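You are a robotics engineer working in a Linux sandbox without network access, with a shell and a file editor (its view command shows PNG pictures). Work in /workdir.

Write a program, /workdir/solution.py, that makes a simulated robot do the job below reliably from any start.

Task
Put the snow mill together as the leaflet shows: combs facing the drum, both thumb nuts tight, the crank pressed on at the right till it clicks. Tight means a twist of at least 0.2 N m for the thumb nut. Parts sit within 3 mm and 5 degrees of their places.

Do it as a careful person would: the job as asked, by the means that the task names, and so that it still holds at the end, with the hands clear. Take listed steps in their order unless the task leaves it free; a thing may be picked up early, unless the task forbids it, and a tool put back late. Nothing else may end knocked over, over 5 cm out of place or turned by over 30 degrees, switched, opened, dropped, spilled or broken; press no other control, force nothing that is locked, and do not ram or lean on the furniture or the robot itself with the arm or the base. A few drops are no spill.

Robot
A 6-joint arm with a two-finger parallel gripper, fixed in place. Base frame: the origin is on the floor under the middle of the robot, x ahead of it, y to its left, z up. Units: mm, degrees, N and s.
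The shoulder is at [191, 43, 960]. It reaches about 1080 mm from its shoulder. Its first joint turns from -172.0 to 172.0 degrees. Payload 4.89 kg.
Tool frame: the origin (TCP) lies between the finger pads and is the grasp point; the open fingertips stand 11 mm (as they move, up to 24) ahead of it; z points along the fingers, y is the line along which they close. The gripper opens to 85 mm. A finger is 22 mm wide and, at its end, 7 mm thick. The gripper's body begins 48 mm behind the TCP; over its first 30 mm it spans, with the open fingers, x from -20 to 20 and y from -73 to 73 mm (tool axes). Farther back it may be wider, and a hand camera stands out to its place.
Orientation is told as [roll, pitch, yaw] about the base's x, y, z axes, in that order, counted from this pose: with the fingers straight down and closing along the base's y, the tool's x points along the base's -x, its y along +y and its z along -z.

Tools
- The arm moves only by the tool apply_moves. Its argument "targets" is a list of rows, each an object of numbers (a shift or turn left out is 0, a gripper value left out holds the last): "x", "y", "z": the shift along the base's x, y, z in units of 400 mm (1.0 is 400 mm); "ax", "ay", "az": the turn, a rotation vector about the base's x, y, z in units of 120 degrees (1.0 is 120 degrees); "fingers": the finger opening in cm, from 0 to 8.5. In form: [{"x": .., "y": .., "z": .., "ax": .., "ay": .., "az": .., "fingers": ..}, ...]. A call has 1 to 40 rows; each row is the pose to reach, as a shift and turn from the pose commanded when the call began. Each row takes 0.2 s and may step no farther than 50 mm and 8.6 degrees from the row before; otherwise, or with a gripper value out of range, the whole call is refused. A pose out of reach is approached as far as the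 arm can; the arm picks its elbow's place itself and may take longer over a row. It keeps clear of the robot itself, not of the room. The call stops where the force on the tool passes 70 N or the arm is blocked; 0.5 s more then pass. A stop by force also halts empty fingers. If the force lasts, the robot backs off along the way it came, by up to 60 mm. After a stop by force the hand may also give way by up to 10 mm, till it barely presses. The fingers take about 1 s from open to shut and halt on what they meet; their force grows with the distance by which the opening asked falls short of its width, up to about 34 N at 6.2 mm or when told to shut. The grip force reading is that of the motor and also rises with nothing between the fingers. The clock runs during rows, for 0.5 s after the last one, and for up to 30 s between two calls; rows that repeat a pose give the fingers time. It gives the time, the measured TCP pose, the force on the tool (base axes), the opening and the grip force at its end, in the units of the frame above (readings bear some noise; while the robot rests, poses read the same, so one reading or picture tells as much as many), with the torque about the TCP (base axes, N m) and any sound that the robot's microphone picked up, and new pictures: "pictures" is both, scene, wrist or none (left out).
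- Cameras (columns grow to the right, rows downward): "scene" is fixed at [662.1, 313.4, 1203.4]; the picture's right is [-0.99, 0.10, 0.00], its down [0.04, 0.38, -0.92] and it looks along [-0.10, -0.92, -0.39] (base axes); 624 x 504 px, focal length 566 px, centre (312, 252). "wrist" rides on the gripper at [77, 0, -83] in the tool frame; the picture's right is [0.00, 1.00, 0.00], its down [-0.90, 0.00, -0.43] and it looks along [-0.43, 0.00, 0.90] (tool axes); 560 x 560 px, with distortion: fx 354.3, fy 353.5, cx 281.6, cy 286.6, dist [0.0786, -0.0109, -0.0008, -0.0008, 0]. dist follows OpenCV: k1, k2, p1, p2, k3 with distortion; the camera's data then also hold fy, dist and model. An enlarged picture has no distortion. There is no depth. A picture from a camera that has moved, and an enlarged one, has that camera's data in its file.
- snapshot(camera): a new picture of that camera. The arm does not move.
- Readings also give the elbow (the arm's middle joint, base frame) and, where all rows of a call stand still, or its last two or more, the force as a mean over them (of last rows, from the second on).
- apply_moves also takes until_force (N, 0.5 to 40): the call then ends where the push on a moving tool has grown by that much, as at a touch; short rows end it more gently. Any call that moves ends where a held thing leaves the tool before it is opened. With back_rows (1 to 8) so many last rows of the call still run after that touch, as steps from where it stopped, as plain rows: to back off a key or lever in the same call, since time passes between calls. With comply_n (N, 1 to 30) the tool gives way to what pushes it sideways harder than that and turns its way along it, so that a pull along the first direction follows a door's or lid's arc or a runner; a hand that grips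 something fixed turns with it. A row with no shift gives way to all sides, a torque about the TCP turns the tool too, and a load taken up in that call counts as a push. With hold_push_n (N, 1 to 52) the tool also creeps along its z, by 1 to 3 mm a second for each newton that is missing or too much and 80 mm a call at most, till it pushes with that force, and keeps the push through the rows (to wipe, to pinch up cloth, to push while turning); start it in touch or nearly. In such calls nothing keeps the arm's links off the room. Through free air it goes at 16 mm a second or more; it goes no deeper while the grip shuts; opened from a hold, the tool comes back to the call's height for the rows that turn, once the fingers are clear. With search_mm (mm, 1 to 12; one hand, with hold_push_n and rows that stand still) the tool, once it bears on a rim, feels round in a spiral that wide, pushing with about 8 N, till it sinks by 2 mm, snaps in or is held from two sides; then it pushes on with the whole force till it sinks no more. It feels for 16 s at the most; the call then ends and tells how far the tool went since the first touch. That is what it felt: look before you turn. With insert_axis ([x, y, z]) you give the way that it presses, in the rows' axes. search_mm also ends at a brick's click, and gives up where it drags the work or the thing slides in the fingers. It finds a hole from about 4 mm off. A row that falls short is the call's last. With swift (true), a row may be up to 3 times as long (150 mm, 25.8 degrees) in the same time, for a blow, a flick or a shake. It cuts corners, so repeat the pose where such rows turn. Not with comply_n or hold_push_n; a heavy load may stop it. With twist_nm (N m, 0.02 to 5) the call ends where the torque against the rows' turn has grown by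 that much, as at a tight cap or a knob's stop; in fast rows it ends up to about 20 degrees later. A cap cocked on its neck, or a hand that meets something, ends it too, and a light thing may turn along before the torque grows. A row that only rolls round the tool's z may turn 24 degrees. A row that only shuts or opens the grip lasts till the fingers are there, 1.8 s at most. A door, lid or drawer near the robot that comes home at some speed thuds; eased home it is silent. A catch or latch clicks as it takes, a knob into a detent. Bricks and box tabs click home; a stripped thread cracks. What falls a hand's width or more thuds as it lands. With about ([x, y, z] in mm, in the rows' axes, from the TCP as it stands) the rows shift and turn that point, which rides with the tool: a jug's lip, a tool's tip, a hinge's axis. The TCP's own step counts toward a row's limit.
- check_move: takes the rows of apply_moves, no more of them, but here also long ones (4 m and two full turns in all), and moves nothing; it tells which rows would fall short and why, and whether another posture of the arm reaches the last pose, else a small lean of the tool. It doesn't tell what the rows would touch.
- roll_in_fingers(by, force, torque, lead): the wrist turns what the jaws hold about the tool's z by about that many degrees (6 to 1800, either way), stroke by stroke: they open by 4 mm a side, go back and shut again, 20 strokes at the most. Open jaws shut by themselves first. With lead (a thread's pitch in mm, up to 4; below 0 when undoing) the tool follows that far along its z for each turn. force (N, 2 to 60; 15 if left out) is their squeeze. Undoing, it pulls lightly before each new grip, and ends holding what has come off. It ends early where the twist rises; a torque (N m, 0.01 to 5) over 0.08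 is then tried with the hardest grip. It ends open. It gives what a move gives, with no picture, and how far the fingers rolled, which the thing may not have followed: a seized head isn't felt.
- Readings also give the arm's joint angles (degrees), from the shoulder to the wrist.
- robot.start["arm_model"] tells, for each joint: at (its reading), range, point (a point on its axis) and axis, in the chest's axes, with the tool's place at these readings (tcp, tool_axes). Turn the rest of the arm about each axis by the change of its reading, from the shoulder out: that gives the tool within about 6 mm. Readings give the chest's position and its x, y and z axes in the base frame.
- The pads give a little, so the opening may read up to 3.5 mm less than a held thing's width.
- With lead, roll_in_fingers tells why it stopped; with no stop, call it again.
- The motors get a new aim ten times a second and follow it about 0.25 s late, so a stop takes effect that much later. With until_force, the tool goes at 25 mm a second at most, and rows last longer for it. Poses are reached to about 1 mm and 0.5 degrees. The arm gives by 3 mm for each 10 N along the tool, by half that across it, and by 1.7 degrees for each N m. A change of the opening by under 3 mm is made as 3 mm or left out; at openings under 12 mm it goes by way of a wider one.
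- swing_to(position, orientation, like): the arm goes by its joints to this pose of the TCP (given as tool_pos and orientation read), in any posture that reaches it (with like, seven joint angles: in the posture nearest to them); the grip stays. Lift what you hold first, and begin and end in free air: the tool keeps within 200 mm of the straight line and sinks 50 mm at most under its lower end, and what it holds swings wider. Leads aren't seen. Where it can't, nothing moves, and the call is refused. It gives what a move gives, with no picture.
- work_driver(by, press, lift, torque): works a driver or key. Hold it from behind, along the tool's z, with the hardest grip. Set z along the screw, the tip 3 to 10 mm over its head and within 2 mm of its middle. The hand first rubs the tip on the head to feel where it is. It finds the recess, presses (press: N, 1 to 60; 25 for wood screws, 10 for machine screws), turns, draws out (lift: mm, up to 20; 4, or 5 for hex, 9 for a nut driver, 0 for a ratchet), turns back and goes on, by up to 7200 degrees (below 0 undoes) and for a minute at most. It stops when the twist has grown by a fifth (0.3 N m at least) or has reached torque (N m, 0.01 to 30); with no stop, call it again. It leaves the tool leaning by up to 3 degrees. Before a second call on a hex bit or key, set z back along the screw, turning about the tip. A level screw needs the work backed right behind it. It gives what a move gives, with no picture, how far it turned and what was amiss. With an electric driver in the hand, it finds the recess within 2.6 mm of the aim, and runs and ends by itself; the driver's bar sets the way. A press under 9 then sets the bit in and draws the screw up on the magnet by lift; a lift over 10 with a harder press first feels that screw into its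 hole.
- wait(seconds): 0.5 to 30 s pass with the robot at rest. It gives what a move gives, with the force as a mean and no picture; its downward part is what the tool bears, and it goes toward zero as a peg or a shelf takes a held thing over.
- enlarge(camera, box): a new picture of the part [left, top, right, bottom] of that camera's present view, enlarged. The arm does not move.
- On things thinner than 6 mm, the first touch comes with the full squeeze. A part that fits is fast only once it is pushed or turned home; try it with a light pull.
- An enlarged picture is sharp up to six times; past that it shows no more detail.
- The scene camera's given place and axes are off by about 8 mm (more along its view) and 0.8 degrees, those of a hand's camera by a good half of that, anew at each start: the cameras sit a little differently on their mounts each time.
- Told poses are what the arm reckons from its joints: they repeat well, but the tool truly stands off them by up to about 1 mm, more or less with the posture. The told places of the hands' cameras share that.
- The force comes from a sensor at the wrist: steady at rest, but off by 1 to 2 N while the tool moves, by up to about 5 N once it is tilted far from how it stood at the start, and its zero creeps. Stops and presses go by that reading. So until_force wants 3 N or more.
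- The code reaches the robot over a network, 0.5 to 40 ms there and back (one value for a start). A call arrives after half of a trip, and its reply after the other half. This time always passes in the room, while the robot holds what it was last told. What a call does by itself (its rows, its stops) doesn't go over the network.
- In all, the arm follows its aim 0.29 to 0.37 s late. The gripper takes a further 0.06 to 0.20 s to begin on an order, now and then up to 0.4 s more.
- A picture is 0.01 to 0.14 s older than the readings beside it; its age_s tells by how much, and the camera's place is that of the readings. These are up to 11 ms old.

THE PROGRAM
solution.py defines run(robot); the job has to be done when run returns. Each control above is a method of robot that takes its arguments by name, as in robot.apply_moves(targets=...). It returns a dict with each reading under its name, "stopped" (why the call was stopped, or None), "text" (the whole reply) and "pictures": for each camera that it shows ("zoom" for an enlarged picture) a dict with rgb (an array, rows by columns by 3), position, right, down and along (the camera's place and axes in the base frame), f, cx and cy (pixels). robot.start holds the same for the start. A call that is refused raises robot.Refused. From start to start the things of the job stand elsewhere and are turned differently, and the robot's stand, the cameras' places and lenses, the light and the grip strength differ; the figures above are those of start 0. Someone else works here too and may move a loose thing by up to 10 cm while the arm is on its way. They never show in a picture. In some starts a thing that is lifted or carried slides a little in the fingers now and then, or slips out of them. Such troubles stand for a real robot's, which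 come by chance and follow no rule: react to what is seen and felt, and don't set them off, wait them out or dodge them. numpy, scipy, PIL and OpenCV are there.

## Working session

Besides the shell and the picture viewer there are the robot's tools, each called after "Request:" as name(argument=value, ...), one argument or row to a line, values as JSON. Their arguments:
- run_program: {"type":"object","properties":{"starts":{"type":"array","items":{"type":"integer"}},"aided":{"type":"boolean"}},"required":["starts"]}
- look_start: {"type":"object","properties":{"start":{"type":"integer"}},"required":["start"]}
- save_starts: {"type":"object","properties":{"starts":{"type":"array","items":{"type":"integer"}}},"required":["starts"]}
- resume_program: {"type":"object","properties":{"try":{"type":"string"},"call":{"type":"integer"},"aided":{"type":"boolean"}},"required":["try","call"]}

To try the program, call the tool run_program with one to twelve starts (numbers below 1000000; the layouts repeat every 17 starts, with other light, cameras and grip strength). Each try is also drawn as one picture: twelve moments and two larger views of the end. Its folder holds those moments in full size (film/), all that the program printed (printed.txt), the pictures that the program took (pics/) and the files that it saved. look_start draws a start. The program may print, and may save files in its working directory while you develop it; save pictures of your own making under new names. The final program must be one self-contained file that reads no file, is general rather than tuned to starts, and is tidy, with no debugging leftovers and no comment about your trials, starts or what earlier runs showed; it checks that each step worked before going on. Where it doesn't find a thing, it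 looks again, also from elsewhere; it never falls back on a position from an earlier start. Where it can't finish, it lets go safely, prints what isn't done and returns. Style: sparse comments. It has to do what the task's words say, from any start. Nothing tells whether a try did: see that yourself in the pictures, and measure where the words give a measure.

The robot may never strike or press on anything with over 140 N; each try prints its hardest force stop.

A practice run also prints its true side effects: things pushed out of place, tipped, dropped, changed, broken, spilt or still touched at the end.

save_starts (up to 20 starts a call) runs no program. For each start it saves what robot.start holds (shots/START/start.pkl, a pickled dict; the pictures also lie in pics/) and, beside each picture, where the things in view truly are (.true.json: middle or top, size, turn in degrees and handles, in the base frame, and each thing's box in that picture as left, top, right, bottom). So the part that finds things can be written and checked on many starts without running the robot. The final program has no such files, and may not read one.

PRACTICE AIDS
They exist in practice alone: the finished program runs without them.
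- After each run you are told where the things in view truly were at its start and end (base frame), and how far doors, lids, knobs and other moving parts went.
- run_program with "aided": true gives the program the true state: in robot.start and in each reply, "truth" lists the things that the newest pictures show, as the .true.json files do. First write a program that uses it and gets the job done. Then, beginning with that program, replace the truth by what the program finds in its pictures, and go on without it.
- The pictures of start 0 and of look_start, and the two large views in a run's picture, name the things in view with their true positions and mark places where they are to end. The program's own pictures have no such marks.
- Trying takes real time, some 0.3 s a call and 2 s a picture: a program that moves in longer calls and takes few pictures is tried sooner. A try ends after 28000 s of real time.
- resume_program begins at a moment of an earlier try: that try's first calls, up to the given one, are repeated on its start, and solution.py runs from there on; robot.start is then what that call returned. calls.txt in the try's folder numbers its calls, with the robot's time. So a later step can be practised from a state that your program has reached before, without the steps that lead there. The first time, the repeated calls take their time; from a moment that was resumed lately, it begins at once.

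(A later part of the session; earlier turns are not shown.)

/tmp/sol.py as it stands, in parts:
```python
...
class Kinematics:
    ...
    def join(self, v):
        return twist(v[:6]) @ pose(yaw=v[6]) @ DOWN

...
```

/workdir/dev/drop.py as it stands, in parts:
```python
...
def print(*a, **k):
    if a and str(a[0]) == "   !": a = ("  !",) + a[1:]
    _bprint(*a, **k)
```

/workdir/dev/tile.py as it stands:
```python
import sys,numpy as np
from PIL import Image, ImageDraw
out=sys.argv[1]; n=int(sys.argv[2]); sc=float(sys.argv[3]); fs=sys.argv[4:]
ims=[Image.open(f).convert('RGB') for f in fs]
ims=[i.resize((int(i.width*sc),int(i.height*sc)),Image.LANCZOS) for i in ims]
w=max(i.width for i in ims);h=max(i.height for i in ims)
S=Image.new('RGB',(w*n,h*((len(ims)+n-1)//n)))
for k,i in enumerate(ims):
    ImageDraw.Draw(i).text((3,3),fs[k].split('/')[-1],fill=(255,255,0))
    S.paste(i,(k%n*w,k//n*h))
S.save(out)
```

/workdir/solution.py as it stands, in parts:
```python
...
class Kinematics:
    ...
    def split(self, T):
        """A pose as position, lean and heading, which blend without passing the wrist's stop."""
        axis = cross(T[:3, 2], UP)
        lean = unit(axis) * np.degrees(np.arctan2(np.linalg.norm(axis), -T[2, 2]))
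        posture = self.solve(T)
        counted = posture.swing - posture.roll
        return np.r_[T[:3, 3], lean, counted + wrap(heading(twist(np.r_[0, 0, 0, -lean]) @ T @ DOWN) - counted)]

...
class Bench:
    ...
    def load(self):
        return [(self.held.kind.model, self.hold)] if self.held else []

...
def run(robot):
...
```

Request:
run_program(
  starts=[187,188,189,190,191,192,193,194,195,196,197,198],
)

```text
start 187: the program ran to its end; ended at 1674 s after 960 calls; force stops 0; side effects: none; picture: runs/059_start187/film.png
truly, at the start (base frame, mm): snow screen middle [646.0, -267.0, 751.0], turned -97.0 degrees; snow drawer middle [756.0, -569.0, 766.0], turned -155.0 degrees; brass bearing middle [670.0, -425.0, 748.0], turned -57.0 degrees; bearing keeper middle [739.0, -391.0, 750.0], turned 155.0 degrees; steel comb middle [457.0, -439.0, 770.0], turned 162.0 degrees; brass bearing middle [676.0, -683.0, 748.0], turned 47.0 degrees; bearing keeper middle [837.0, -455.0, 750.0], turned 129.0 degrees; steel comb middle [359.0, -514.0, 770.0], turned 154.0 degrees; toothed drum middle [255.0, -593.0, 773.0], turned 123.0 degrees; mill hopper middle [502.0, -763.0, 765.0], turned -126.0 degrees; hopper lid middle [327.0, -705.0, 756.0], turned -121.0 degrees; thumb nut middle [569.0, -450.0, 749.0], turned -160.0 degrees; thumb nut middle [446.0, -519.0, 749.0], turned 1.0 degrees; mill crank middle [422.0, -620.0, 751.0], turned -125.0 degrees
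truly, at the end (base frame, mm): snow screen middle [582.0, -567.0, 817.0], turned -135.0 degrees; snow drawer middle [583.0, -569.0, 772.0], turned -135.0 degrees; brass bearing middle [623.0, -543.0, 832.0], turned 45.0 degrees; bearing keeper middle [623.0, -544.0, 850.0], turned 45.0 degrees; toothed drum middle [585.0, -582.0, 840.0], turned 135.0 degrees; mill hopper middle [591.0, -576.0, 885.0], turned -135.0 degrees; hopper lid middle [591.0, -576.0, 918.0], turned -135.0 degrees; thumb nut middle [562.0, -494.0, 873.0], turned -177.0 degrees; thumb nut middle [619.0, -658.0, 873.0], turned -17.0 degrees; mill crank middle [528.0, -641.0, 808.0], turned -44.0 degrees; leaflet middle [805.0, -782.0, 873.0], turned -136.0 degrees

start 188: the program ran to its end; ended at 1473 s after 853 calls; force stops 0; side effects: none; picture: runs/059_start188/film.png
truly, at the start (base frame, mm): snow screen middle [353.0, -430.0, 751.0], turned 109.0 degrees; snow drawer middle [492.0, -709.0, 766.0], turned 38.0 degrees; brass bearing middle [490.0, -468.0, 748.0], turned 45.0 degrees; bearing keeper middle [564.0, -632.0, 750.0], turned -43.0 degrees; steel comb middle [239.0, -531.0, 770.0], turned -124.0 degrees; brass bearing middle [256.0, -703.0, 748.0], turned -77.0 degrees; bearing keeper middle [588.0, -495.0, 750.0], turned 91.0 degrees; steel comb middle [154.0, -601.0, 770.0], turned -131.0 degrees; toothed drum middle [27.0, -672.0, 773.0], turned 128.0 degrees; mill hopper middle [269.0, -848.0, 765.0], turned -50.0 degrees; hopper lid middle [84.0, -767.0, 756.0], turned 151.0 degrees; thumb nut middle [453.0, -577.0, 749.0], turned -179.0 degrees; thumb nut middle [419.0, -517.0, 749.0], turned 113.0 degrees; mill crank middle [165.0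, -684.0, 751.0], turned -137.0 degrees; drum rest middle [33.0, -666.0, 757.0], turned -142.0 degrees
truly, at the end (base frame, mm): snow screen middle [370.0, -638.0, 817.0], turned -135.0 degrees; snow drawer middle [371.0, -640.0, 772.0], turned -135.0 degrees; brass bearing middle [411.0, -614.0, 832.0], turned -135.0 degrees; bearing keeper middle [411.0, -614.0, 850.0], turned 45.0 degrees; toothed drum middle [373.0, -653.0, 840.0], turned 135.0 degrees; mill hopper middle [378.0, -647.0, 885.0], turned 45.0 degrees; hopper lid middle [378.0, -647.0, 918.0], turned 135.0 degrees; thumb nut middle [350.0, -565.0, 873.0], turned 90.0 degrees; thumb nut middle [406.0, -729.0, 873.0], turned 102.0 degrees; mill crank middle [314.0, -711.0, 808.0], turned 133.0 degrees; leaflet middle [593.0, -862.0, 873.0], turned -135.0 degrees

start 189: the program ran to its end; ended at 1809 s after 1039 calls; force stops 0; side effects: none; picture: runs/059_start189/film.png
truly, at the start (base frame, mm): snow screen middle [556.0, -205.0, 751.0], turned -46.0 degrees; snow drawer middle [684.0, -353.0, 766.0], turned 18.0 degrees; brass bearing middle [298.0, -414.0, 748.0], turned 21.0 degrees; bearing keeper middle [603.0, -425.0, 750.0], turned -49.0 degrees; steel comb middle [445.0, -351.0, 770.0], turned -31.0 degrees; brass bearing middle [631.0, -239.0, 748.0], turned 152.0 degrees; bearing keeper middle [494.0, -291.0, 750.0], turned -47.0 degrees; steel comb middle [357.0, -375.0, 770.0], turned -11.0 degrees; toothed drum middle [129.0, -581.0, 773.0], turned 129.0 degrees; mill hopper middle [367.0, -799.0, 765.0], turned -61.0 degrees; hopper lid middle [252.0, -697.0, 756.0], turned -138.0 degrees; thumb nut middle [417.0, -424.0, 749.0], turned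 77.0 degrees; thumb nut middle [372.0, -488.0, 749.0], turned -3.0 degrees; mill crank middle [358.0, -614.0, 751.0], turned -132.0 degrees
truly, at the end (base frame, mm): snow screen middle [476.0, -532.0, 817.0], turned -135.0 degrees; snow drawer middle [477.0, -534.0, 772.0], turned -135.0 degrees; brass bearing middle [452.0, -574.0, 832.0], turned -135.0 degrees; bearing keeper middle [452.0, -573.0, 850.0], turned 45.0 degrees; toothed drum middle [479.0, -547.0, 840.0], turned -45.0 degrees; mill hopper middle [484.0, -540.0, 885.0], turned 45.0 degrees; hopper lid middle [484.0, -541.0, 918.0], turned -135.0 degrees; thumb nut middle [456.0, -459.0, 873.0], turned 50.0 degrees; thumb nut middle [513.0, -623.0, 873.0], turned -14.0 degrees; mill crank middle [420.0, -606.0, 808.0], turned 134.0 degrees; leaflet middle [706.0, -645.0, 873.0], turned -143.0 degrees

start 190: the program ran to its end; ended at 1381 s after 822 calls; force stops 0; side effects: none; picture: runs/059_start190/film.png
truly, at the start (base frame, mm): snow screen middle [586.0, -295.0, 751.0], turned -153.0 degrees; snow drawer middle [655.0, -488.0, 766.0], turned -76.0 degrees; brass bearing middle [779.0, -539.0, 748.0], turned -148.0 degrees; bearing keeper middle [515.0, -365.0, 750.0], turned 54.0 degrees; steel comb middle [380.0, -428.0, 770.0], turned -122.0 degrees; brass bearing middle [466.0, -307.0, 748.0], turned -112.0 degrees; bearing keeper middle [644.0, -646.0, 750.0], turned -159.0 degrees; steel comb middle [302.0, -491.0, 770.0], turned -179.0 degrees; toothed drum middle [200.0, -570.0, 773.0], turned 133.0 degrees; mill hopper middle [419.0, -773.0, 765.0], turned 118.0 degrees; hopper lid middle [239.0, -699.0, 756.0], turned -130.0 degrees; thumb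 nut middle [526.0, -434.0, 749.0], turned 69.0 degrees; thumb nut middle [464.0, -398.0, 749.0], turned 175.0 degrees; mill crank middle [350.0, -624.0, 751.0], turned -131.0 degrees; drum rest middle [206.0, -563.0, 757.0], turned -137.0 degrees
truly, at the end (base frame, mm): snow screen middle [511.0, -567.0, 817.0], turned -135.0 degrees; snow drawer middle [513.0, -569.0, 772.0], turned -135.0 degrees; brass bearing middle [553.0, -543.0, 832.0], turned -135.0 degrees; bearing keeper middle [552.0, -544.0, 850.0], turned -135.0 degrees; toothed drum middle [514.0, -582.0, 840.0], turned 135.0 degrees; mill hopper middle [520.0, -576.0, 885.0], turned -135.0 degrees; hopper lid middle [520.0, -576.0, 918.0], turned -135.0 degrees; thumb nut middle [491.0, -494.0, 873.0], turned 63.0 degrees; thumb nut middle [548.0, -658.0, 873.0], turned 163.0 degrees; mill crank middle [457.0, -642.0, 808.0], turned -45.0 degrees; leaflet middle [767.0, -743.0, 873.0], turned -136.0 degrees
truly, parts that move: light switch rocker turns from -7 (shut) to 7 (open) degrees: 7 at the start, 7 to 7 on the way, 7 at the end

start 191: the program ran to its end; ended at 1647 s after 981 calls; force stops 0; side effects: none; picture: runs/059_start191/film.png
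truly, at the start (base frame, mm): snow screen middle [620.0, -494.0, 751.0], turned -127.0 degrees; snow drawer middle [736.0, -612.0, 766.0], turned -147.0 degrees; brass bearing middle [590.0, -335.0, 748.0], turned -126.0 degrees; bearing keeper middle [573.0, -569.0, 750.0], turned 144.0 degrees; steel comb middle [424.0, -531.0, 770.0], turned -132.0 degrees; brass bearing middle [666.0, -354.0, 748.0], turned -98.0 degrees; bearing keeper middle [842.0, -485.0, 750.0], turned 52.0 degrees; steel comb middle [346.0, -612.0, 770.0], turned -135.0 degrees; toothed drum middle [218.0, -720.0, 773.0], turned 129.0 degrees; mill hopper middle [435.0, -913.0, 765.0], turned -50.0 degrees; hopper lid middle [289.0, -837.0, 756.0], turned 44.0 degrees; thumb nut middle [512.0, -513.0, 749.0], turned -29.0 degrees; thumb nut middle [426.0, -590.0, 749.0], turned 43.0 degrees; mill crank middle [375.0, -756.0, 751.0], turned -130.0 degrees
truly, at the end (base frame, mm): snow screen middle [546.0, -673.0, 817.0], turned -135.0 degrees; snow drawer middle [548.0, -675.0, 772.0], turned -135.0 degrees; bearing keeper middle [588.0, -650.0, 850.0], turned -135.0 degrees; brass bearing middle [588.0, -650.0, 832.0], turned -135.0 degrees; toothed drum middle [550.0, -688.0, 840.0], turned 135.0 degrees; mill hopper middle [555.0, -682.0, 885.0], turned -135.0 degrees; hopper lid middle [555.0, -682.0, 918.0], turned 45.0 degrees; thumb nut middle [583.0, -764.0, 873.0], turned -59.0 degrees; thumb nut middle [527.0, -600.0, 873.0], turned 30.0 degrees; mill crank middle [491.0, -747.0, 808.0], turned -43.0 degrees; leaflet middle [774.0, -835.0, 873.0], turned -132.0 degrees

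start 192: the program ran to its end; ended at 1800 s after 1027 calls; force stops 0; side effects: none; picture: runs/059_start192/film.png
truly, at the start (base frame, mm): snow screen middle [611.0, -330.0, 751.0], turned 64.0 degrees; snow drawer middle [622.0, -529.0, 766.0], turned 140.0 degrees; brass bearing middle [501.0, -428.0, 748.0], turned 59.0 degrees; bearing keeper middle [469.0, -372.0, 750.0], turned -132.0 degrees; steel comb middle [345.0, -408.0, 770.0], turned -135.0 degrees; brass bearing middle [397.0, -434.0, 748.0], turned -107.0 degrees; bearing keeper middle [423.0, -270.0, 750.0], turned -89.0 degrees; steel comb middle [268.0, -476.0, 770.0], turned -30.0 degrees; toothed drum middle [157.0, -539.0, 773.0], turned 134.0 degrees; mill hopper middle [353.0, -775.0, 765.0], turned 18.0 degrees; hopper lid middle [152.0, -728.0, 756.0], turned 131.0 degrees; thumb nut middle [505.0, -515.0, 749.0], turned -34.0 degrees; thumb nut middle [363.0, -500.0, 749.0], turned 67.0 degrees; mill crank middle [251.0, -618.0, 751.0], turned -130.0 degrees; drum rest middle [163.0, -532.0, 757.0], turned -136.0 degrees
truly, at the end (base frame, mm): snow screen middle [440.0, -567.0, 817.0], turned -135.0 degrees; snow drawer middle [442.0, -569.0, 772.0], turned -135.0 degrees; brass bearing middle [482.0, -543.0, 832.0], turned -135.0 degrees; bearing keeper middle [482.0, -543.0, 850.0], turned -135.0 degrees; toothed drum middle [443.0, -581.0, 840.0], turned 135.0 degrees; mill hopper middle [449.0, -576.0, 885.0], turned 45.0 degrees; hopper lid middle [449.0, -577.0, 918.0], turned 135.0 degrees; thumb nut middle [421.0, -494.0, 873.0], turned -14.0 degrees; thumb nut middle [477.0, -658.0, 873.0], turned 75.0 degrees; mill crank middle [386.0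, -642.0, 808.0], turned -44.0 degrees; leaflet middle [670.0, -790.0, 873.0], turned -134.0 degrees; drum rest middle [163.0, -532.0, 757.0], turned -136.0 degrees

start 193: the program ran to its end; ended at 1489 s after 842 calls; force stops 0; side effects: none; picture: runs/059_start193/film.png
truly, at the start (base frame, mm): snow screen middle [689.0, -215.0, 751.0], turned 110.0 degrees; snow drawer middle [846.0, -313.0, 766.0], turned 24.0 degrees; brass bearing middle [380.0, -316.0, 748.0], turned -39.0 degrees; bearing keeper middle [510.0, -537.0, 750.0], turned -17.0 degrees; steel comb middle [539.0, -163.0, 770.0], turned 145.0 degrees; brass bearing middle [668.0, -573.0, 748.0], turned 174.0 degrees; bearing keeper middle [779.0, -417.0, 750.0], turned -51.0 degrees; steel comb middle [475.0, -312.0, 770.0], turned -53.0 degrees; toothed drum middle [269.0, -449.0, 773.0], turned 126.0 degrees; mill hopper middle [450.0, -673.0, 765.0], turned 26.0 degrees; hopper lid middle [323.0, -529.0, 756.0], turned -134.0 degrees; thumb nut middle [550.0, -264.0, 749.0], turned -41.0 degrees; thumb nut middle [456.0, -392.0, 749.0], turned 49.0 degrees; mill crank middle [409.0, -452.0, 751.0], turned -129.0 degrees; drum rest middle [276.0, -443.0, 757.0], turned -144.0 degrees
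truly, at the end (base frame, mm): snow screen middle [582.0, -426.0, 817.0], turned -135.0 degrees; snow drawer middle [583.0, -429.0, 772.0], turned -135.0 degrees; brass bearing middle [623.0, -402.0, 832.0], turned 45.0 degrees; bearing keeper middle [623.0, -402.0, 850.0], turned -135.0 degrees; toothed drum middle [585.0, -441.0, 840.0], turned 135.0 degrees; mill hopper middle [590.0, -434.0, 885.0], turned 45.0 degrees; hopper lid middle [591.0, -434.0, 918.0], turned -135.0 degrees; thumb nut middle [619.0, -517.0, 873.0], turned -88.0 degrees; thumb nut middle [562.0, -353.0, 873.0], turned 45.0 degrees; mill crank middle [527.0, -501.0, 808.0], turned -45.0 degrees; leaflet middle [805.0, -650.0, 873.0], turned -135.0 degrees

start 194: the program ran to its end; ended at 1776 s after 1004 calls; force stops 0; side effects: none; picture: runs/059_start194/film.png
truly, at the start (base frame, mm): snow screen middle [587.0, -331.0, 751.0], turned -30.0 degrees; snow drawer middle [656.0, -587.0, 766.0], turned -57.0 degrees; brass bearing middle [272.0, -580.0, 748.0], turned 6.0 degrees; bearing keeper middle [335.0, -512.0, 750.0], turned 90.0 degrees; steel comb middle [517.0, -466.0, 770.0], turned 150.0 degrees; brass bearing middle [602.0, -488.0, 748.0], turned 129.0 degrees; bearing keeper middle [702.0, -440.0, 750.0], turned 101.0 degrees; steel comb middle [367.0, -559.0, 770.0], turned -132.0 degrees; toothed drum middle [212.0, -676.0, 773.0], turned 143.0 degrees; mill hopper middle [494.0, -832.0, 765.0], turned 149.0 degrees; hopper lid middle [292.0, -807.0, 756.0], turned -118.0 degrees; thumb nut middle [446.0, -498.0, 749.0], turned -117.0 degrees; thumb nut middle [394.0, -609.0, 749.0], turned 23.0 degrees; mill crank middle [345.0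, -699.0, 751.0], turned -139.0 degrees; drum rest middle [217.0, -668.0, 757.0], turned -127.0 degrees
truly, at the end (base frame, mm): snow screen middle [512.0, -637.0, 817.0], turned -135.0 degrees; snow drawer middle [513.0, -640.0, 772.0], turned -135.0 degrees; brass bearing middle [553.0, -614.0, 832.0], turned -135.0 degrees; bearing keeper middle [552.0, -614.0, 850.0], turned 45.0 degrees; toothed drum middle [514.0, -653.0, 840.0], turned 135.0 degrees; mill hopper middle [519.0, -647.0, 885.0], turned -135.0 degrees; hopper lid middle [520.0, -647.0, 918.0], turned -135.0 degrees; thumb nut middle [491.0, -565.0, 873.0], turned -130.0 degrees; thumb nut middle [548.0, -729.0, 873.0], turned 15.0 degrees; mill crank middle [457.0, -713.0, 808.0], turned -45.0 degrees; leaflet middle [782.0, -813.0, 873.0], turned -135.0 degrees

start 195: the program ran to its end; ended at 1351 s after 804 calls; force stops 0; side effects: none; picture: runs/059_start195/film.png
truly, at the start (base frame, mm): snow screen middle [599.0, -394.0, 751.0], turned 44.0 degrees; snow drawer middle [670.0, -524.0, 766.0], turned -72.0 degrees; brass bearing middle [405.0, -567.0, 748.0], turned -60.0 degrees; bearing keeper middle [477.0, -371.0, 750.0], turned -31.0 degrees; steel comb middle [498.0, -455.0, 770.0], turned 55.0 degrees; brass bearing middle [503.0, -315.0, 748.0], turned -17.0 degrees; bearing keeper middle [707.0, -658.0, 750.0], turned 21.0 degrees; steel comb middle [324.0, -512.0, 770.0], turned -140.0 degrees; toothed drum middle [210.0, -664.0, 773.0], turned 128.0 degrees; mill hopper middle [418.0, -836.0, 765.0], turned 179.0 degrees; hopper lid middle [240.0, -781.0, 756.0], turned -135.0 degrees; thumb nut middle [523.0, -501.0, 749.0], turned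 69.0 degrees; thumb nut middle [366.0, -597.0, 749.0], turned -133.0 degrees; mill crank middle [333.0, -680.0, 751.0], turned -131.0 degrees; drum rest middle [216.0, -658.0, 757.0], turned -142.0 degrees
truly, at the end (base frame, mm): snow screen middle [511.0, -638.0, 817.0], turned -135.0 degrees; snow drawer middle [512.0, -640.0, 772.0], turned -135.0 degrees; brass bearing middle [487.0, -680.0, 832.0], turned 45.0 degrees; bearing keeper middle [487.0, -680.0, 850.0], turned 45.0 degrees; toothed drum middle [514.0, -652.0, 840.0], turned 135.0 degrees; mill hopper middle [519.0, -647.0, 885.0], turned -135.0 degrees; hopper lid middle [519.0, -647.0, 918.0], turned -135.0 degrees; thumb nut middle [548.0, -729.0, 873.0], turned 50.0 degrees; thumb nut middle [491.0, -565.0, 873.0], turned -141.0 degrees; mill crank middle [456.0, -711.0, 808.0], turned -43.0 degrees; leaflet middle [695.0, -900.0, 873.0], turned -136.0 degrees

start 196: the program ran to its end; ended at 1654 s after 1021 calls; force stops 0; side effects: none; picture: runs/059_start196/film.png
truly, at the start (base frame, mm): snow screen middle [346.0, -304.0, 751.0], turned 2.0 degrees; snow drawer middle [439.0, -409.0, 766.0], turned -36.0 degrees; brass bearing middle [308.0, -426.0, 748.0], turned 70.0 degrees; bearing keeper middle [450.0, -592.0, 750.0], turned 42.0 degrees; steel comb middle [213.0, -377.0, 770.0], turned -161.0 degrees; brass bearing middle [360.0, -462.0, 748.0], turned 6.0 degrees; bearing keeper middle [379.0, -647.0, 750.0], turned 124.0 degrees; steel comb middle [115.0, -471.0, 770.0], turned 118.0 degrees; toothed drum middle [38.0, -555.0, 773.0], turned 134.0 degrees; mill hopper middle [226.0, -788.0, 765.0], turned -131.0 degrees; hopper lid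 middle [48.0, -713.0, 756.0], turned -117.0 degrees; thumb nut middle [200.0, -503.0, 749.0], turned 50.0 degrees; thumb nut middle [164.0, -648.0, 749.0], turned -126.0 degrees; mill crank middle [114.0, -585.0, 751.0], turned -133.0 degrees; drum rest middle [44.0, -548.0, 757.0], turned -136.0 degrees
truly, at the end (base frame, mm): snow screen middle [299.0, -567.0, 817.0], turned -135.0 degrees; snow drawer middle [300.0, -570.0, 772.0], turned -135.0 degrees; brass bearing middle [341.0, -544.0, 832.0], turned 45.0 degrees; bearing keeper middle [341.0, -544.0, 850.0], turned -135.0 degrees; toothed drum middle [302.0, -582.0, 840.0], turned 135.0 degrees; mill hopper middle [308.0, -576.0, 885.0], turned -135.0 degrees; hopper lid middle [307.0, -576.0, 918.0], turned -45.0 degrees; thumb nut middle [279.0, -494.0, 873.0], turned 79.0 degrees; thumb nut middle [336.0, -658.0, 873.0], turned -136.0 degrees; mill crank middle [244.0, -641.0, 808.0], turned -44.0 degrees; leaflet middle [560.0, -699.0, 873.0], turned -139.0 degrees; drum rest middle [44.0, -549.0, 757.0], turned -136.0 degrees

start 197: the program ran to its end; ended at 1618 s after 944 calls; force stops 0; side effects: none; picture: runs/059_start197/film.png
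truly, at the start (base frame, mm): snow screen middle [646.0, -436.0, 751.0], turned 121.0 degrees; snow drawer middle [820.0, -492.0, 766.0], turned 30.0 degrees; brass bearing middle [385.0, -456.0, 748.0], turned 38.0 degrees; bearing keeper middle [719.0, -519.0, 750.0], turned -89.0 degrees; steel comb middle [498.0, -460.0, 770.0], turned -144.0 degrees; brass bearing middle [545.0, -383.0, 748.0], turned -27.0 degrees; bearing keeper middle [703.0, -237.0, 750.0], turned 91.0 degrees; steel comb middle [360.0, -505.0, 770.0], turned -23.0 degrees; toothed drum middle [226.0, -618.0, 773.0], turned 135.0 degrees; mill hopper middle [398.0, -784.0, 765.0], turned -40.0 degrees; hopper lid middle [280.0, -716.0, 756.0], turned -136.0 degrees; thumb nut middle [577.0, -508.0, 749.0], turned -60.0 degrees; thumb nut middle [423.0, -556.0, 749.0], turned 63.0 degrees; mill crank middle [375.0, -638.0, 751.0], turned -145.0 degrees; drum rest middle [232.0, -611.0, 757.0], turned -135.0 degrees
truly, at the end (base frame, mm): snow screen middle [546.0, -603.0, 817.0], turned -135.0 degrees; snow drawer middle [548.0, -605.0, 772.0], turned -135.0 degrees; bearing keeper middle [588.0, -579.0, 850.0], turned -135.0 degrees; brass bearing middle [588.0, -579.0, 832.0], turned 45.0 degrees; toothed drum middle [549.0, -617.0, 840.0], turned 135.0 degrees; mill hopper middle [555.0, -611.0, 885.0], turned 45.0 degrees; hopper lid middle [556.0, -611.0, 918.0], turned -135.0 degrees; thumb nut middle [527.0, -530.0, 873.0], turned -44.0 degrees; thumb nut middle [583.0, -694.0, 873.0], turned 24.0 degrees; mill crank middle [491.0, -676.0, 808.0], turned -44.0 degrees; leaflet middle [695.0, -891.0, 873.0], turned -137.0 degrees

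start 198: the program ran to its end; ended at 1359 s after 807 calls; force stops 0; side effects: none; picture: runs/059_start198/film.png
truly, at the start (base frame, mm): snow screen middle [582.0, -213.0, 751.0], turned 151.0 degrees; snow drawer middle [677.0, -494.0, 766.0], turned -33.0 degrees; brass bearing middle [308.0, -385.0, 748.0], turned -30.0 degrees; bearing keeper middle [391.0, -556.0, 750.0], turned 58.0 degrees; steel comb middle [462.0, -325.0, 770.0], turned -110.0 degrees; brass bearing middle [394.0, -312.0, 748.0], turned 145.0 degrees; bearing keeper middle [622.0, -419.0, 750.0], turned 64.0 degrees; steel comb middle [329.0, -420.0, 770.0], turned -135.0 degrees; toothed drum middle [214.0, -506.0, 773.0], turned 142.0 degrees; mill hopper middle [467.0, -678.0, 765.0], turned -120.0 degrees; hopper lid middle [248.0, -620.0, 756.0], turned -144.0 degrees; thumb nut middle [539.0, -330.0, 749.0], turned -36.0 degrees; thumb nut middle [392.0, -431.0, 749.0], turned -117.0 degrees; mill crank middle [332.0, -517.0, 751.0], turned -132.0 degrees
truly, at the end (base frame, mm): snow screen middle [511.0, -497.0, 817.0], turned -135.0 degrees; snow drawer middle [513.0, -498.0, 772.0], turned -135.0 degrees; brass bearing middle [553.0, -473.0, 832.0], turned 45.0 degrees; bearing keeper middle [553.0, -473.0, 850.0], turned 45.0 degrees; toothed drum middle [514.0, -511.0, 840.0], turned 135.0 degrees; mill hopper middle [519.0, -505.0, 885.0], turned -135.0 degrees; hopper lid middle [519.0, -505.0, 918.0], turned -135.0 degrees; thumb nut middle [491.0, -424.0, 873.0], turned -78.0 degrees; thumb nut middle [548.0, -588.0, 873.0], turned -150.0 degrees; mill crank middle [457.0, -572.0, 808.0], turned -45.0 degrees; leaflet middle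 [734.0, -719.0, 873.0], turned -134.0 degrees
```

```bash
cd /workdir; cp solution.py /tmp/solution_059.py; grep -l "hardest press" runs/*/log.txt | tr '\n' ' '; echo; cat > dev/audit.py <<'E'
# audit.py BATCH: re-searches and views into the tub of final-build runs
import glob,json,sys,numpy as np,subprocess
tub=[];again=[]
for r in sorted(glob.glob(f'/workdir/runs/{sys.argv[1]}_*')):
    ps=sorted(int(f.split('/')[-1].split('_')[0]) for f in glob.glob(r+'/pics/*zoom.png'))
    J={p:json.load(open(f'{r}/pics/{p:03d}_zoom.json')) for p in ps}
    calls=[l.split() for l in open(r+'/calls.txt') if l[0].isdigit()]
    en=dict(zip(ps,[c for c in calls if c[-1]=='enlarge']))
    hits=[k for k,p in enumerate(ps) if k>17 and J[p]['position'][2]>985 and J[p]['f']<520 and J[p]['along'][2]<-0.99 and J[ps[k-1]]['f']>450]
    print(r.split('/')[-1],len(ps),'pictures; wide looks at',[(ps[k],en[ps[k]][1]) for k in hits])
    for k in hits: again+=[f'{r}/pics/{ps[i]:03d}_zoom.png' for i in (k-1,k)]
if again: subprocess.run(['python','/workdir/dev/tile.py','/workdir/v/t.png','6','0.38']+again[:48])
E
python dev/audit.py 059
```

```text
runs/053_start6/log.txt 
059_start187 95 pictures; wide looks at [(914, '1493.5')]
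059_start188 78 pictures; wide looks at []
059_start189 109 pictures; wide looks at [(115, '127.8'), (229, '288.6'), (921, '1510.1'), (970, '1589.8')]
059_start190 84 pictures; wide looks at []
059_start191 75 pictures; wide looks at []
059_start192 103 pictures; wide looks at [(114, '132.2'), (570, '795.6'), (875, '1373.3')]
059_start193 83 pictures; wide looks at [(558, '762.1')]
059_start194 115 pictures; wide looks at []
059_start195 78 pictures; wide looks at []
059_start196 89 pictures; wide looks at [(1025, '1556.6')]
059_start197 91 pictures; wide looks at [(520, '698.6')]
059_start198 77 pictures; wide looks at []
```

View /workdir/v/t.png

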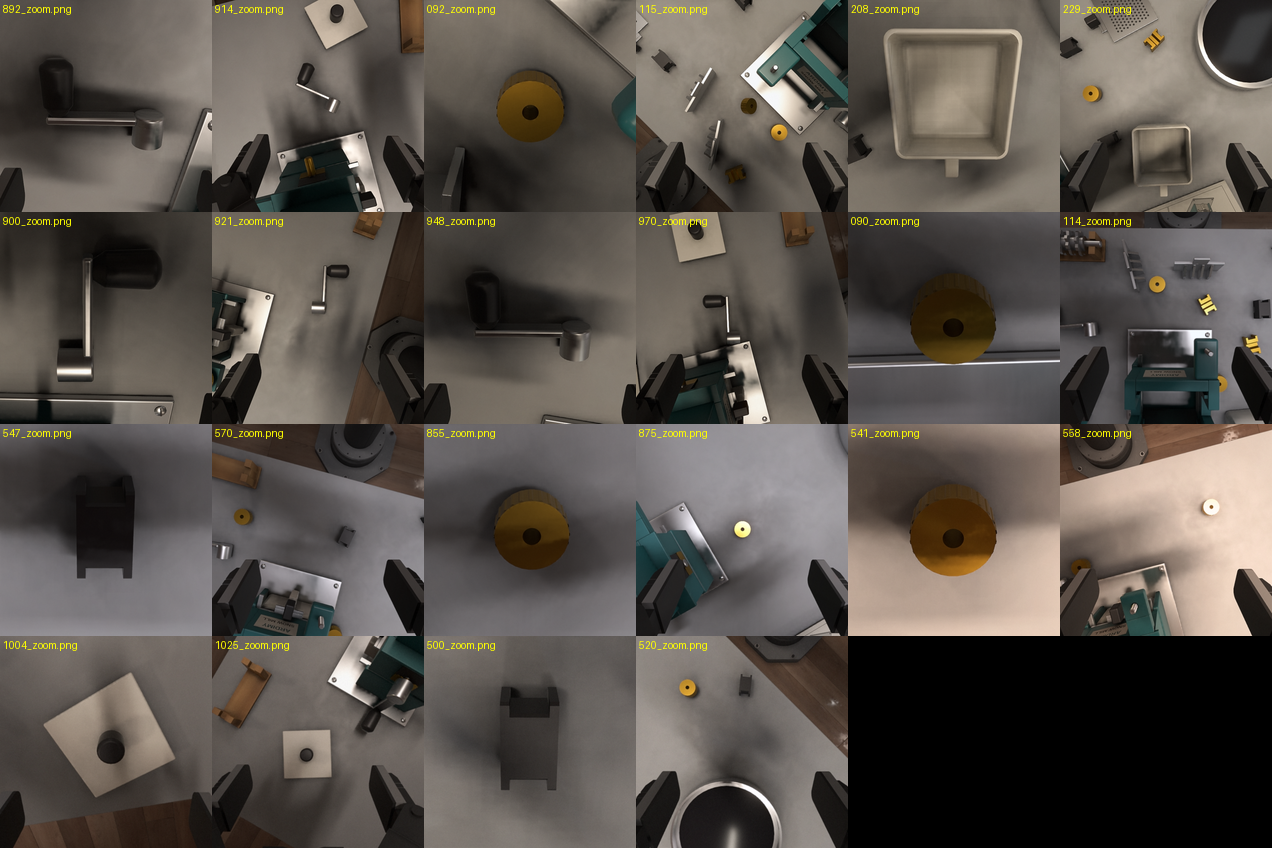

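```bash
cd /workdir; python dev/tile.py v/t2.png 13 0.175 $(ls runs/059_start194/pics/*zoom.png | awk -F/ '{n=$NF+0; print n, $0}' | sort -n | cut -d' ' -f2 | tail -98)
```

```text
(no output)
```

View /workdir/v/t2.png

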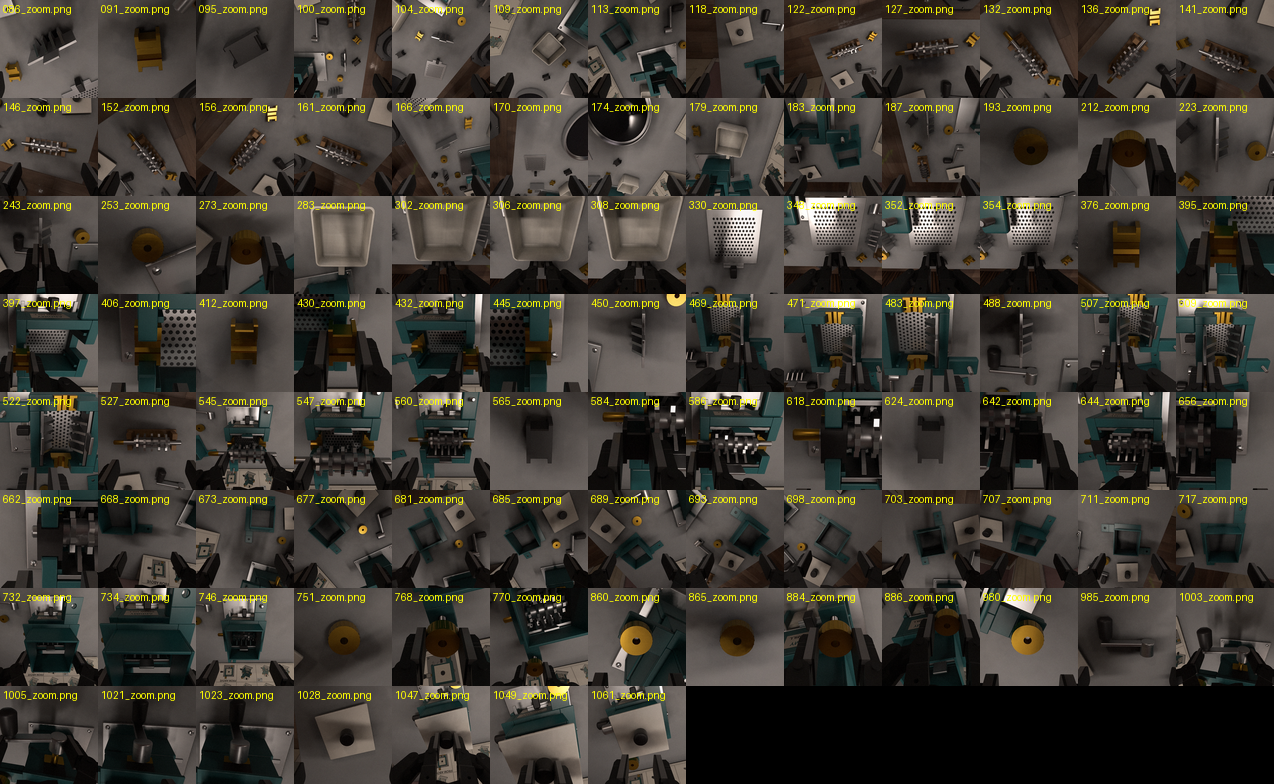

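```bash
cd /workdir; cat > dev/audit2.py <<'E'
import glob,json,sys,numpy as np,subprocess
out=[]
for r in sorted(glob.glob(f'/workdir/runs/{sys.argv[1]}_*')):
    ps=sorted(int(f.split('/')[-1].split('_')[0]) for f in glob.glob(r+'/pics/*zoom.png'))
    J={p:json.load(open(f'{r}/pics/{p:03d}_zoom.json')) for p in ps}
    calls=[l.split() for l in open(r+'/calls.txt') if l[0].isdigit()]
    en=dict(zip(ps,[c for c in calls if c[-1]=='enlarge']))
    k=next(k for k in range(len(ps)-1) if ps[k+1]-ps[k]>65 and ps[k]>600); out.append(f'{r}/pics/{ps[k-3]:03d}_zoom.png')
    for k,p in enumerate(ps):
        if k>17 and J[p]['position'][2]>985 and J[p]['f']<520 and J[p]['along'][2]<-0.99 and J[ps[k-1]]['f']>450:
            a,b=int(en[ps[k-1]][0]),int(en[p][0]); seg=[c for c in calls if a<=int(c[0])<=b]
            print(r[-3:],p,' '.join(f"{c[-1][0]}{float(c[1])-float(d[1]):.1f}" for d,c in zip(seg,seg[1:])))
subprocess.run(['python','/workdir/dev/tile.py','/workdir/v/t.png','4','0.56']+out)
E
python dev/audit2.py 059; cat runs/05[16]_*/log.txt | grep "   ! the" | grep -v "arm stopped" | sed 's/(call.*//' | sort | uniq -c
```

```text
187 914 a1.1 a3.3 a0.9 a0.8 a0.9 a0.8 a3.3 a0.9 a0.8 a0.9 a0.8 a1.5 a1.3 a1.0 c0.3 a1.9 a1.7 a1.5 c0.0 a2.7 w1.0 e0.1
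189 115 a1.7 a3.1 a0.9 a0.9 a0.8 a0.9 a3.3 a0.9 a0.9 a0.9 a0.8 a1.5 a1.5 a1.7 a2.1 c0.0 a1.7 w1.0 e0.0
189 229 a1.9 a3.3 a0.9 a0.9 a0.9 a0.8 a3.1 a1.8 a1.8 a0.9 a0.9 a1.5 a1.4 a1.3 a1.5 a1.9 c0.0 a1.5 w1.0 e0.1
189 921 a1.9 a3.3 a0.9 a0.9 a0.9 a3.1 a0.8 a0.9 a0.9 a0.9 a1.5 a1.4 a1.1 c0.3 a3.0 a1.6 a2.3 c0.1 a2.1 w1.0 e0.0
189 970 a1.1 a3.1 a0.9 a0.9 a0.9 a0.9 a3.0 a0.9 a0.9 a0.9 a0.9 a1.2 a1.5 a1.1 c0.3 a2.1 a1.7 a1.5 c0.0 a2.3 w1.0 e0.0
192 114 a1.7 a3.3 a0.8 a0.9 a0.9 a0.9 a3.0 a0.9 a0.9 a0.9 a0.9 a1.6 a1.5 a1.5 a1.4 a1.7 c0.1 a2.5 w1.0 e0.1
192 570 a1.7 a3.3 a0.9 a0.9 a0.8 a0.9 a3.1 a0.9 a0.8 a0.9 a0.9 a1.7 a1.2 a1.1 c0.8 a2.2 a1.7 a2.1 c0.1 a1.8 w1.1 e0.0
192 875 a1.7 a3.1 a0.9 a0.9 a0.8 a0.9 a3.1 a0.9 a0.8 a0.9 a0.9 a1.7 a1.3 a1.7 a2.1 c0.0 a1.7 w1.0 e0.1
193 558 a1.7 a3.3 a0.9 a0.9 a0.9 a0.9 a3.0 a1.7 a1.7 a1.5 a1.5 a2.1 c0.0 a1.9 w1.1 e0.0
196 1025 a1.9 a3.0 a0.8 a0.8 a0.9 a0.8 a3.0 a0.8 a0.8 a0.9 a0.8 a1.6 a1.4 a1.1 c0.8 a2.0 a2.3 c0.0 a1.8 w1.0 e0.0
197 520 a2.2 a3.0 a0.8 a0.8 a0.9 a0.8 a3.0 a0.8 a0.8 a0.8 a0.8 a1.6 a1.4 a1.5 a1.4 a1.8 c0.1 a1.8 w1.0 e0.0
      3    ! the bearing slipped out of the fingers 
      5    ! the comb slipped out of the fingers 
      2    ! the drawer slipped out of the fingers 
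      1    ! the drum slipped out of the fingers 
      1    ! the hopper is not where the fingers went for it 
      1    ! the hopper slipped out of the fingers 
      2    ! the keeper is not where the fingers went for it 
      1    ! the keeper slipped out of the fingers 
      1    ! the screen slipped out of the fingers 
      1    ! the screen was missed by the fingers 
      1    ! the thumb nut is not where the fingers went for it 
      3    ! the thumb nut slipped out of the fingers 
```

View /workdir/v/t.png

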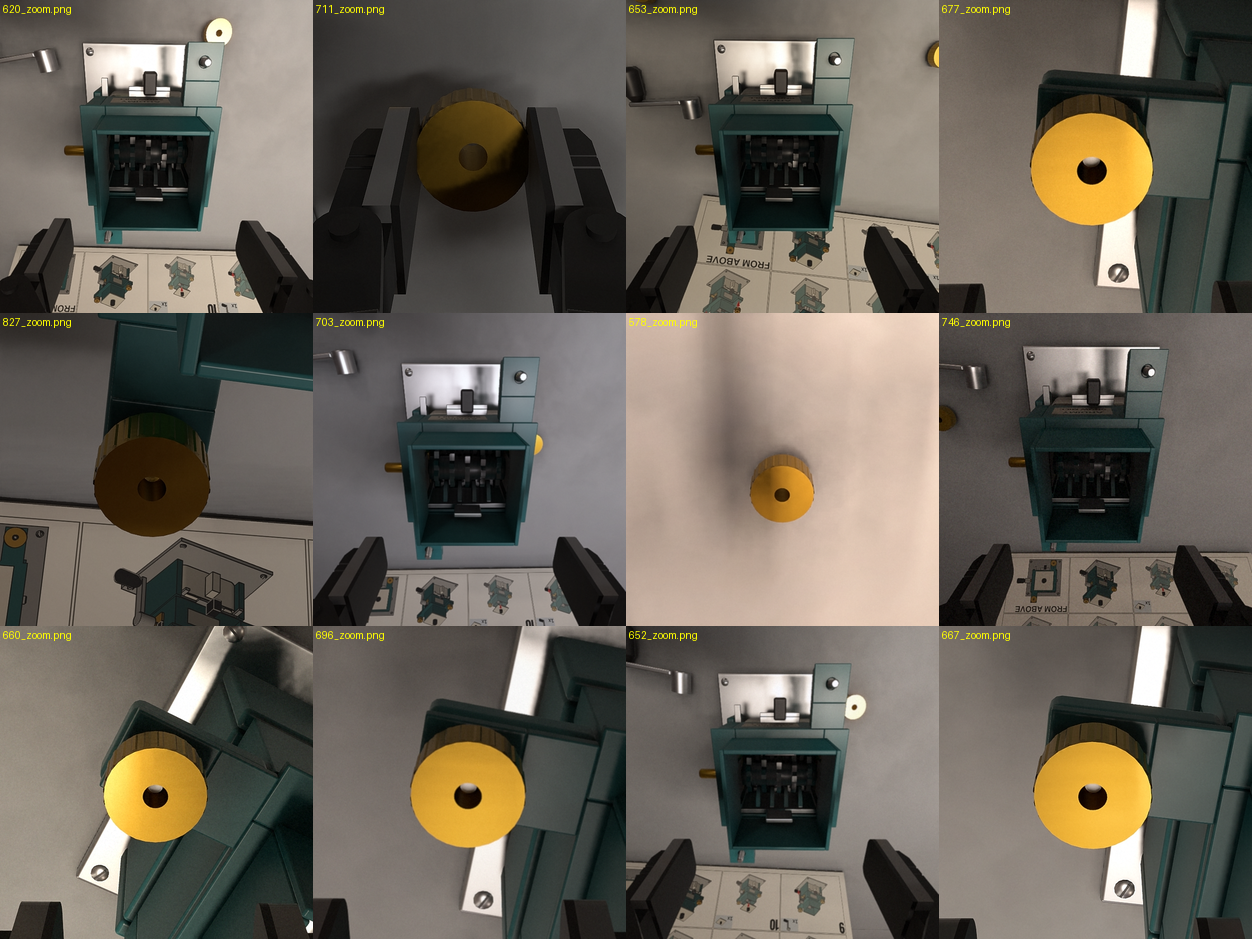

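```bash
cd /workdir && cmp solution.py /tmp/solution_059.py && echo "identical to tested build" && python3 -c "import ast;ast.parse(open('solution.py').read());print('parses')" && wc -l solution.py && grep -nE "^(import|from) " solution.py && echo "--- file/truth access:" ; grep -nE "open\(|truth|pickle|imread|imwrite|np\.load|np\.save" solution.py ; echo "--- prints:" ; grep -n "print(" solution.py
```

```text
identical to tested build
parses
2056 solution.py
2:import collections
3:import functools
4:import itertools
6:import cv2
7:import numpy as np
8:from scipy import ndimage, optimize
9:from scipy.sparse import csgraph, csr_matrix
10:from scipy.spatial.distance import cdist
11:from scipy.spatial.transform import Rotation
--- file/truth access:
--- prints:
2043:                print("While withdrawing:", failure)
2055:        print(f"Stopped: {failure}. Not fitted:", ", ".join(name for name, *_ in to_do))
```

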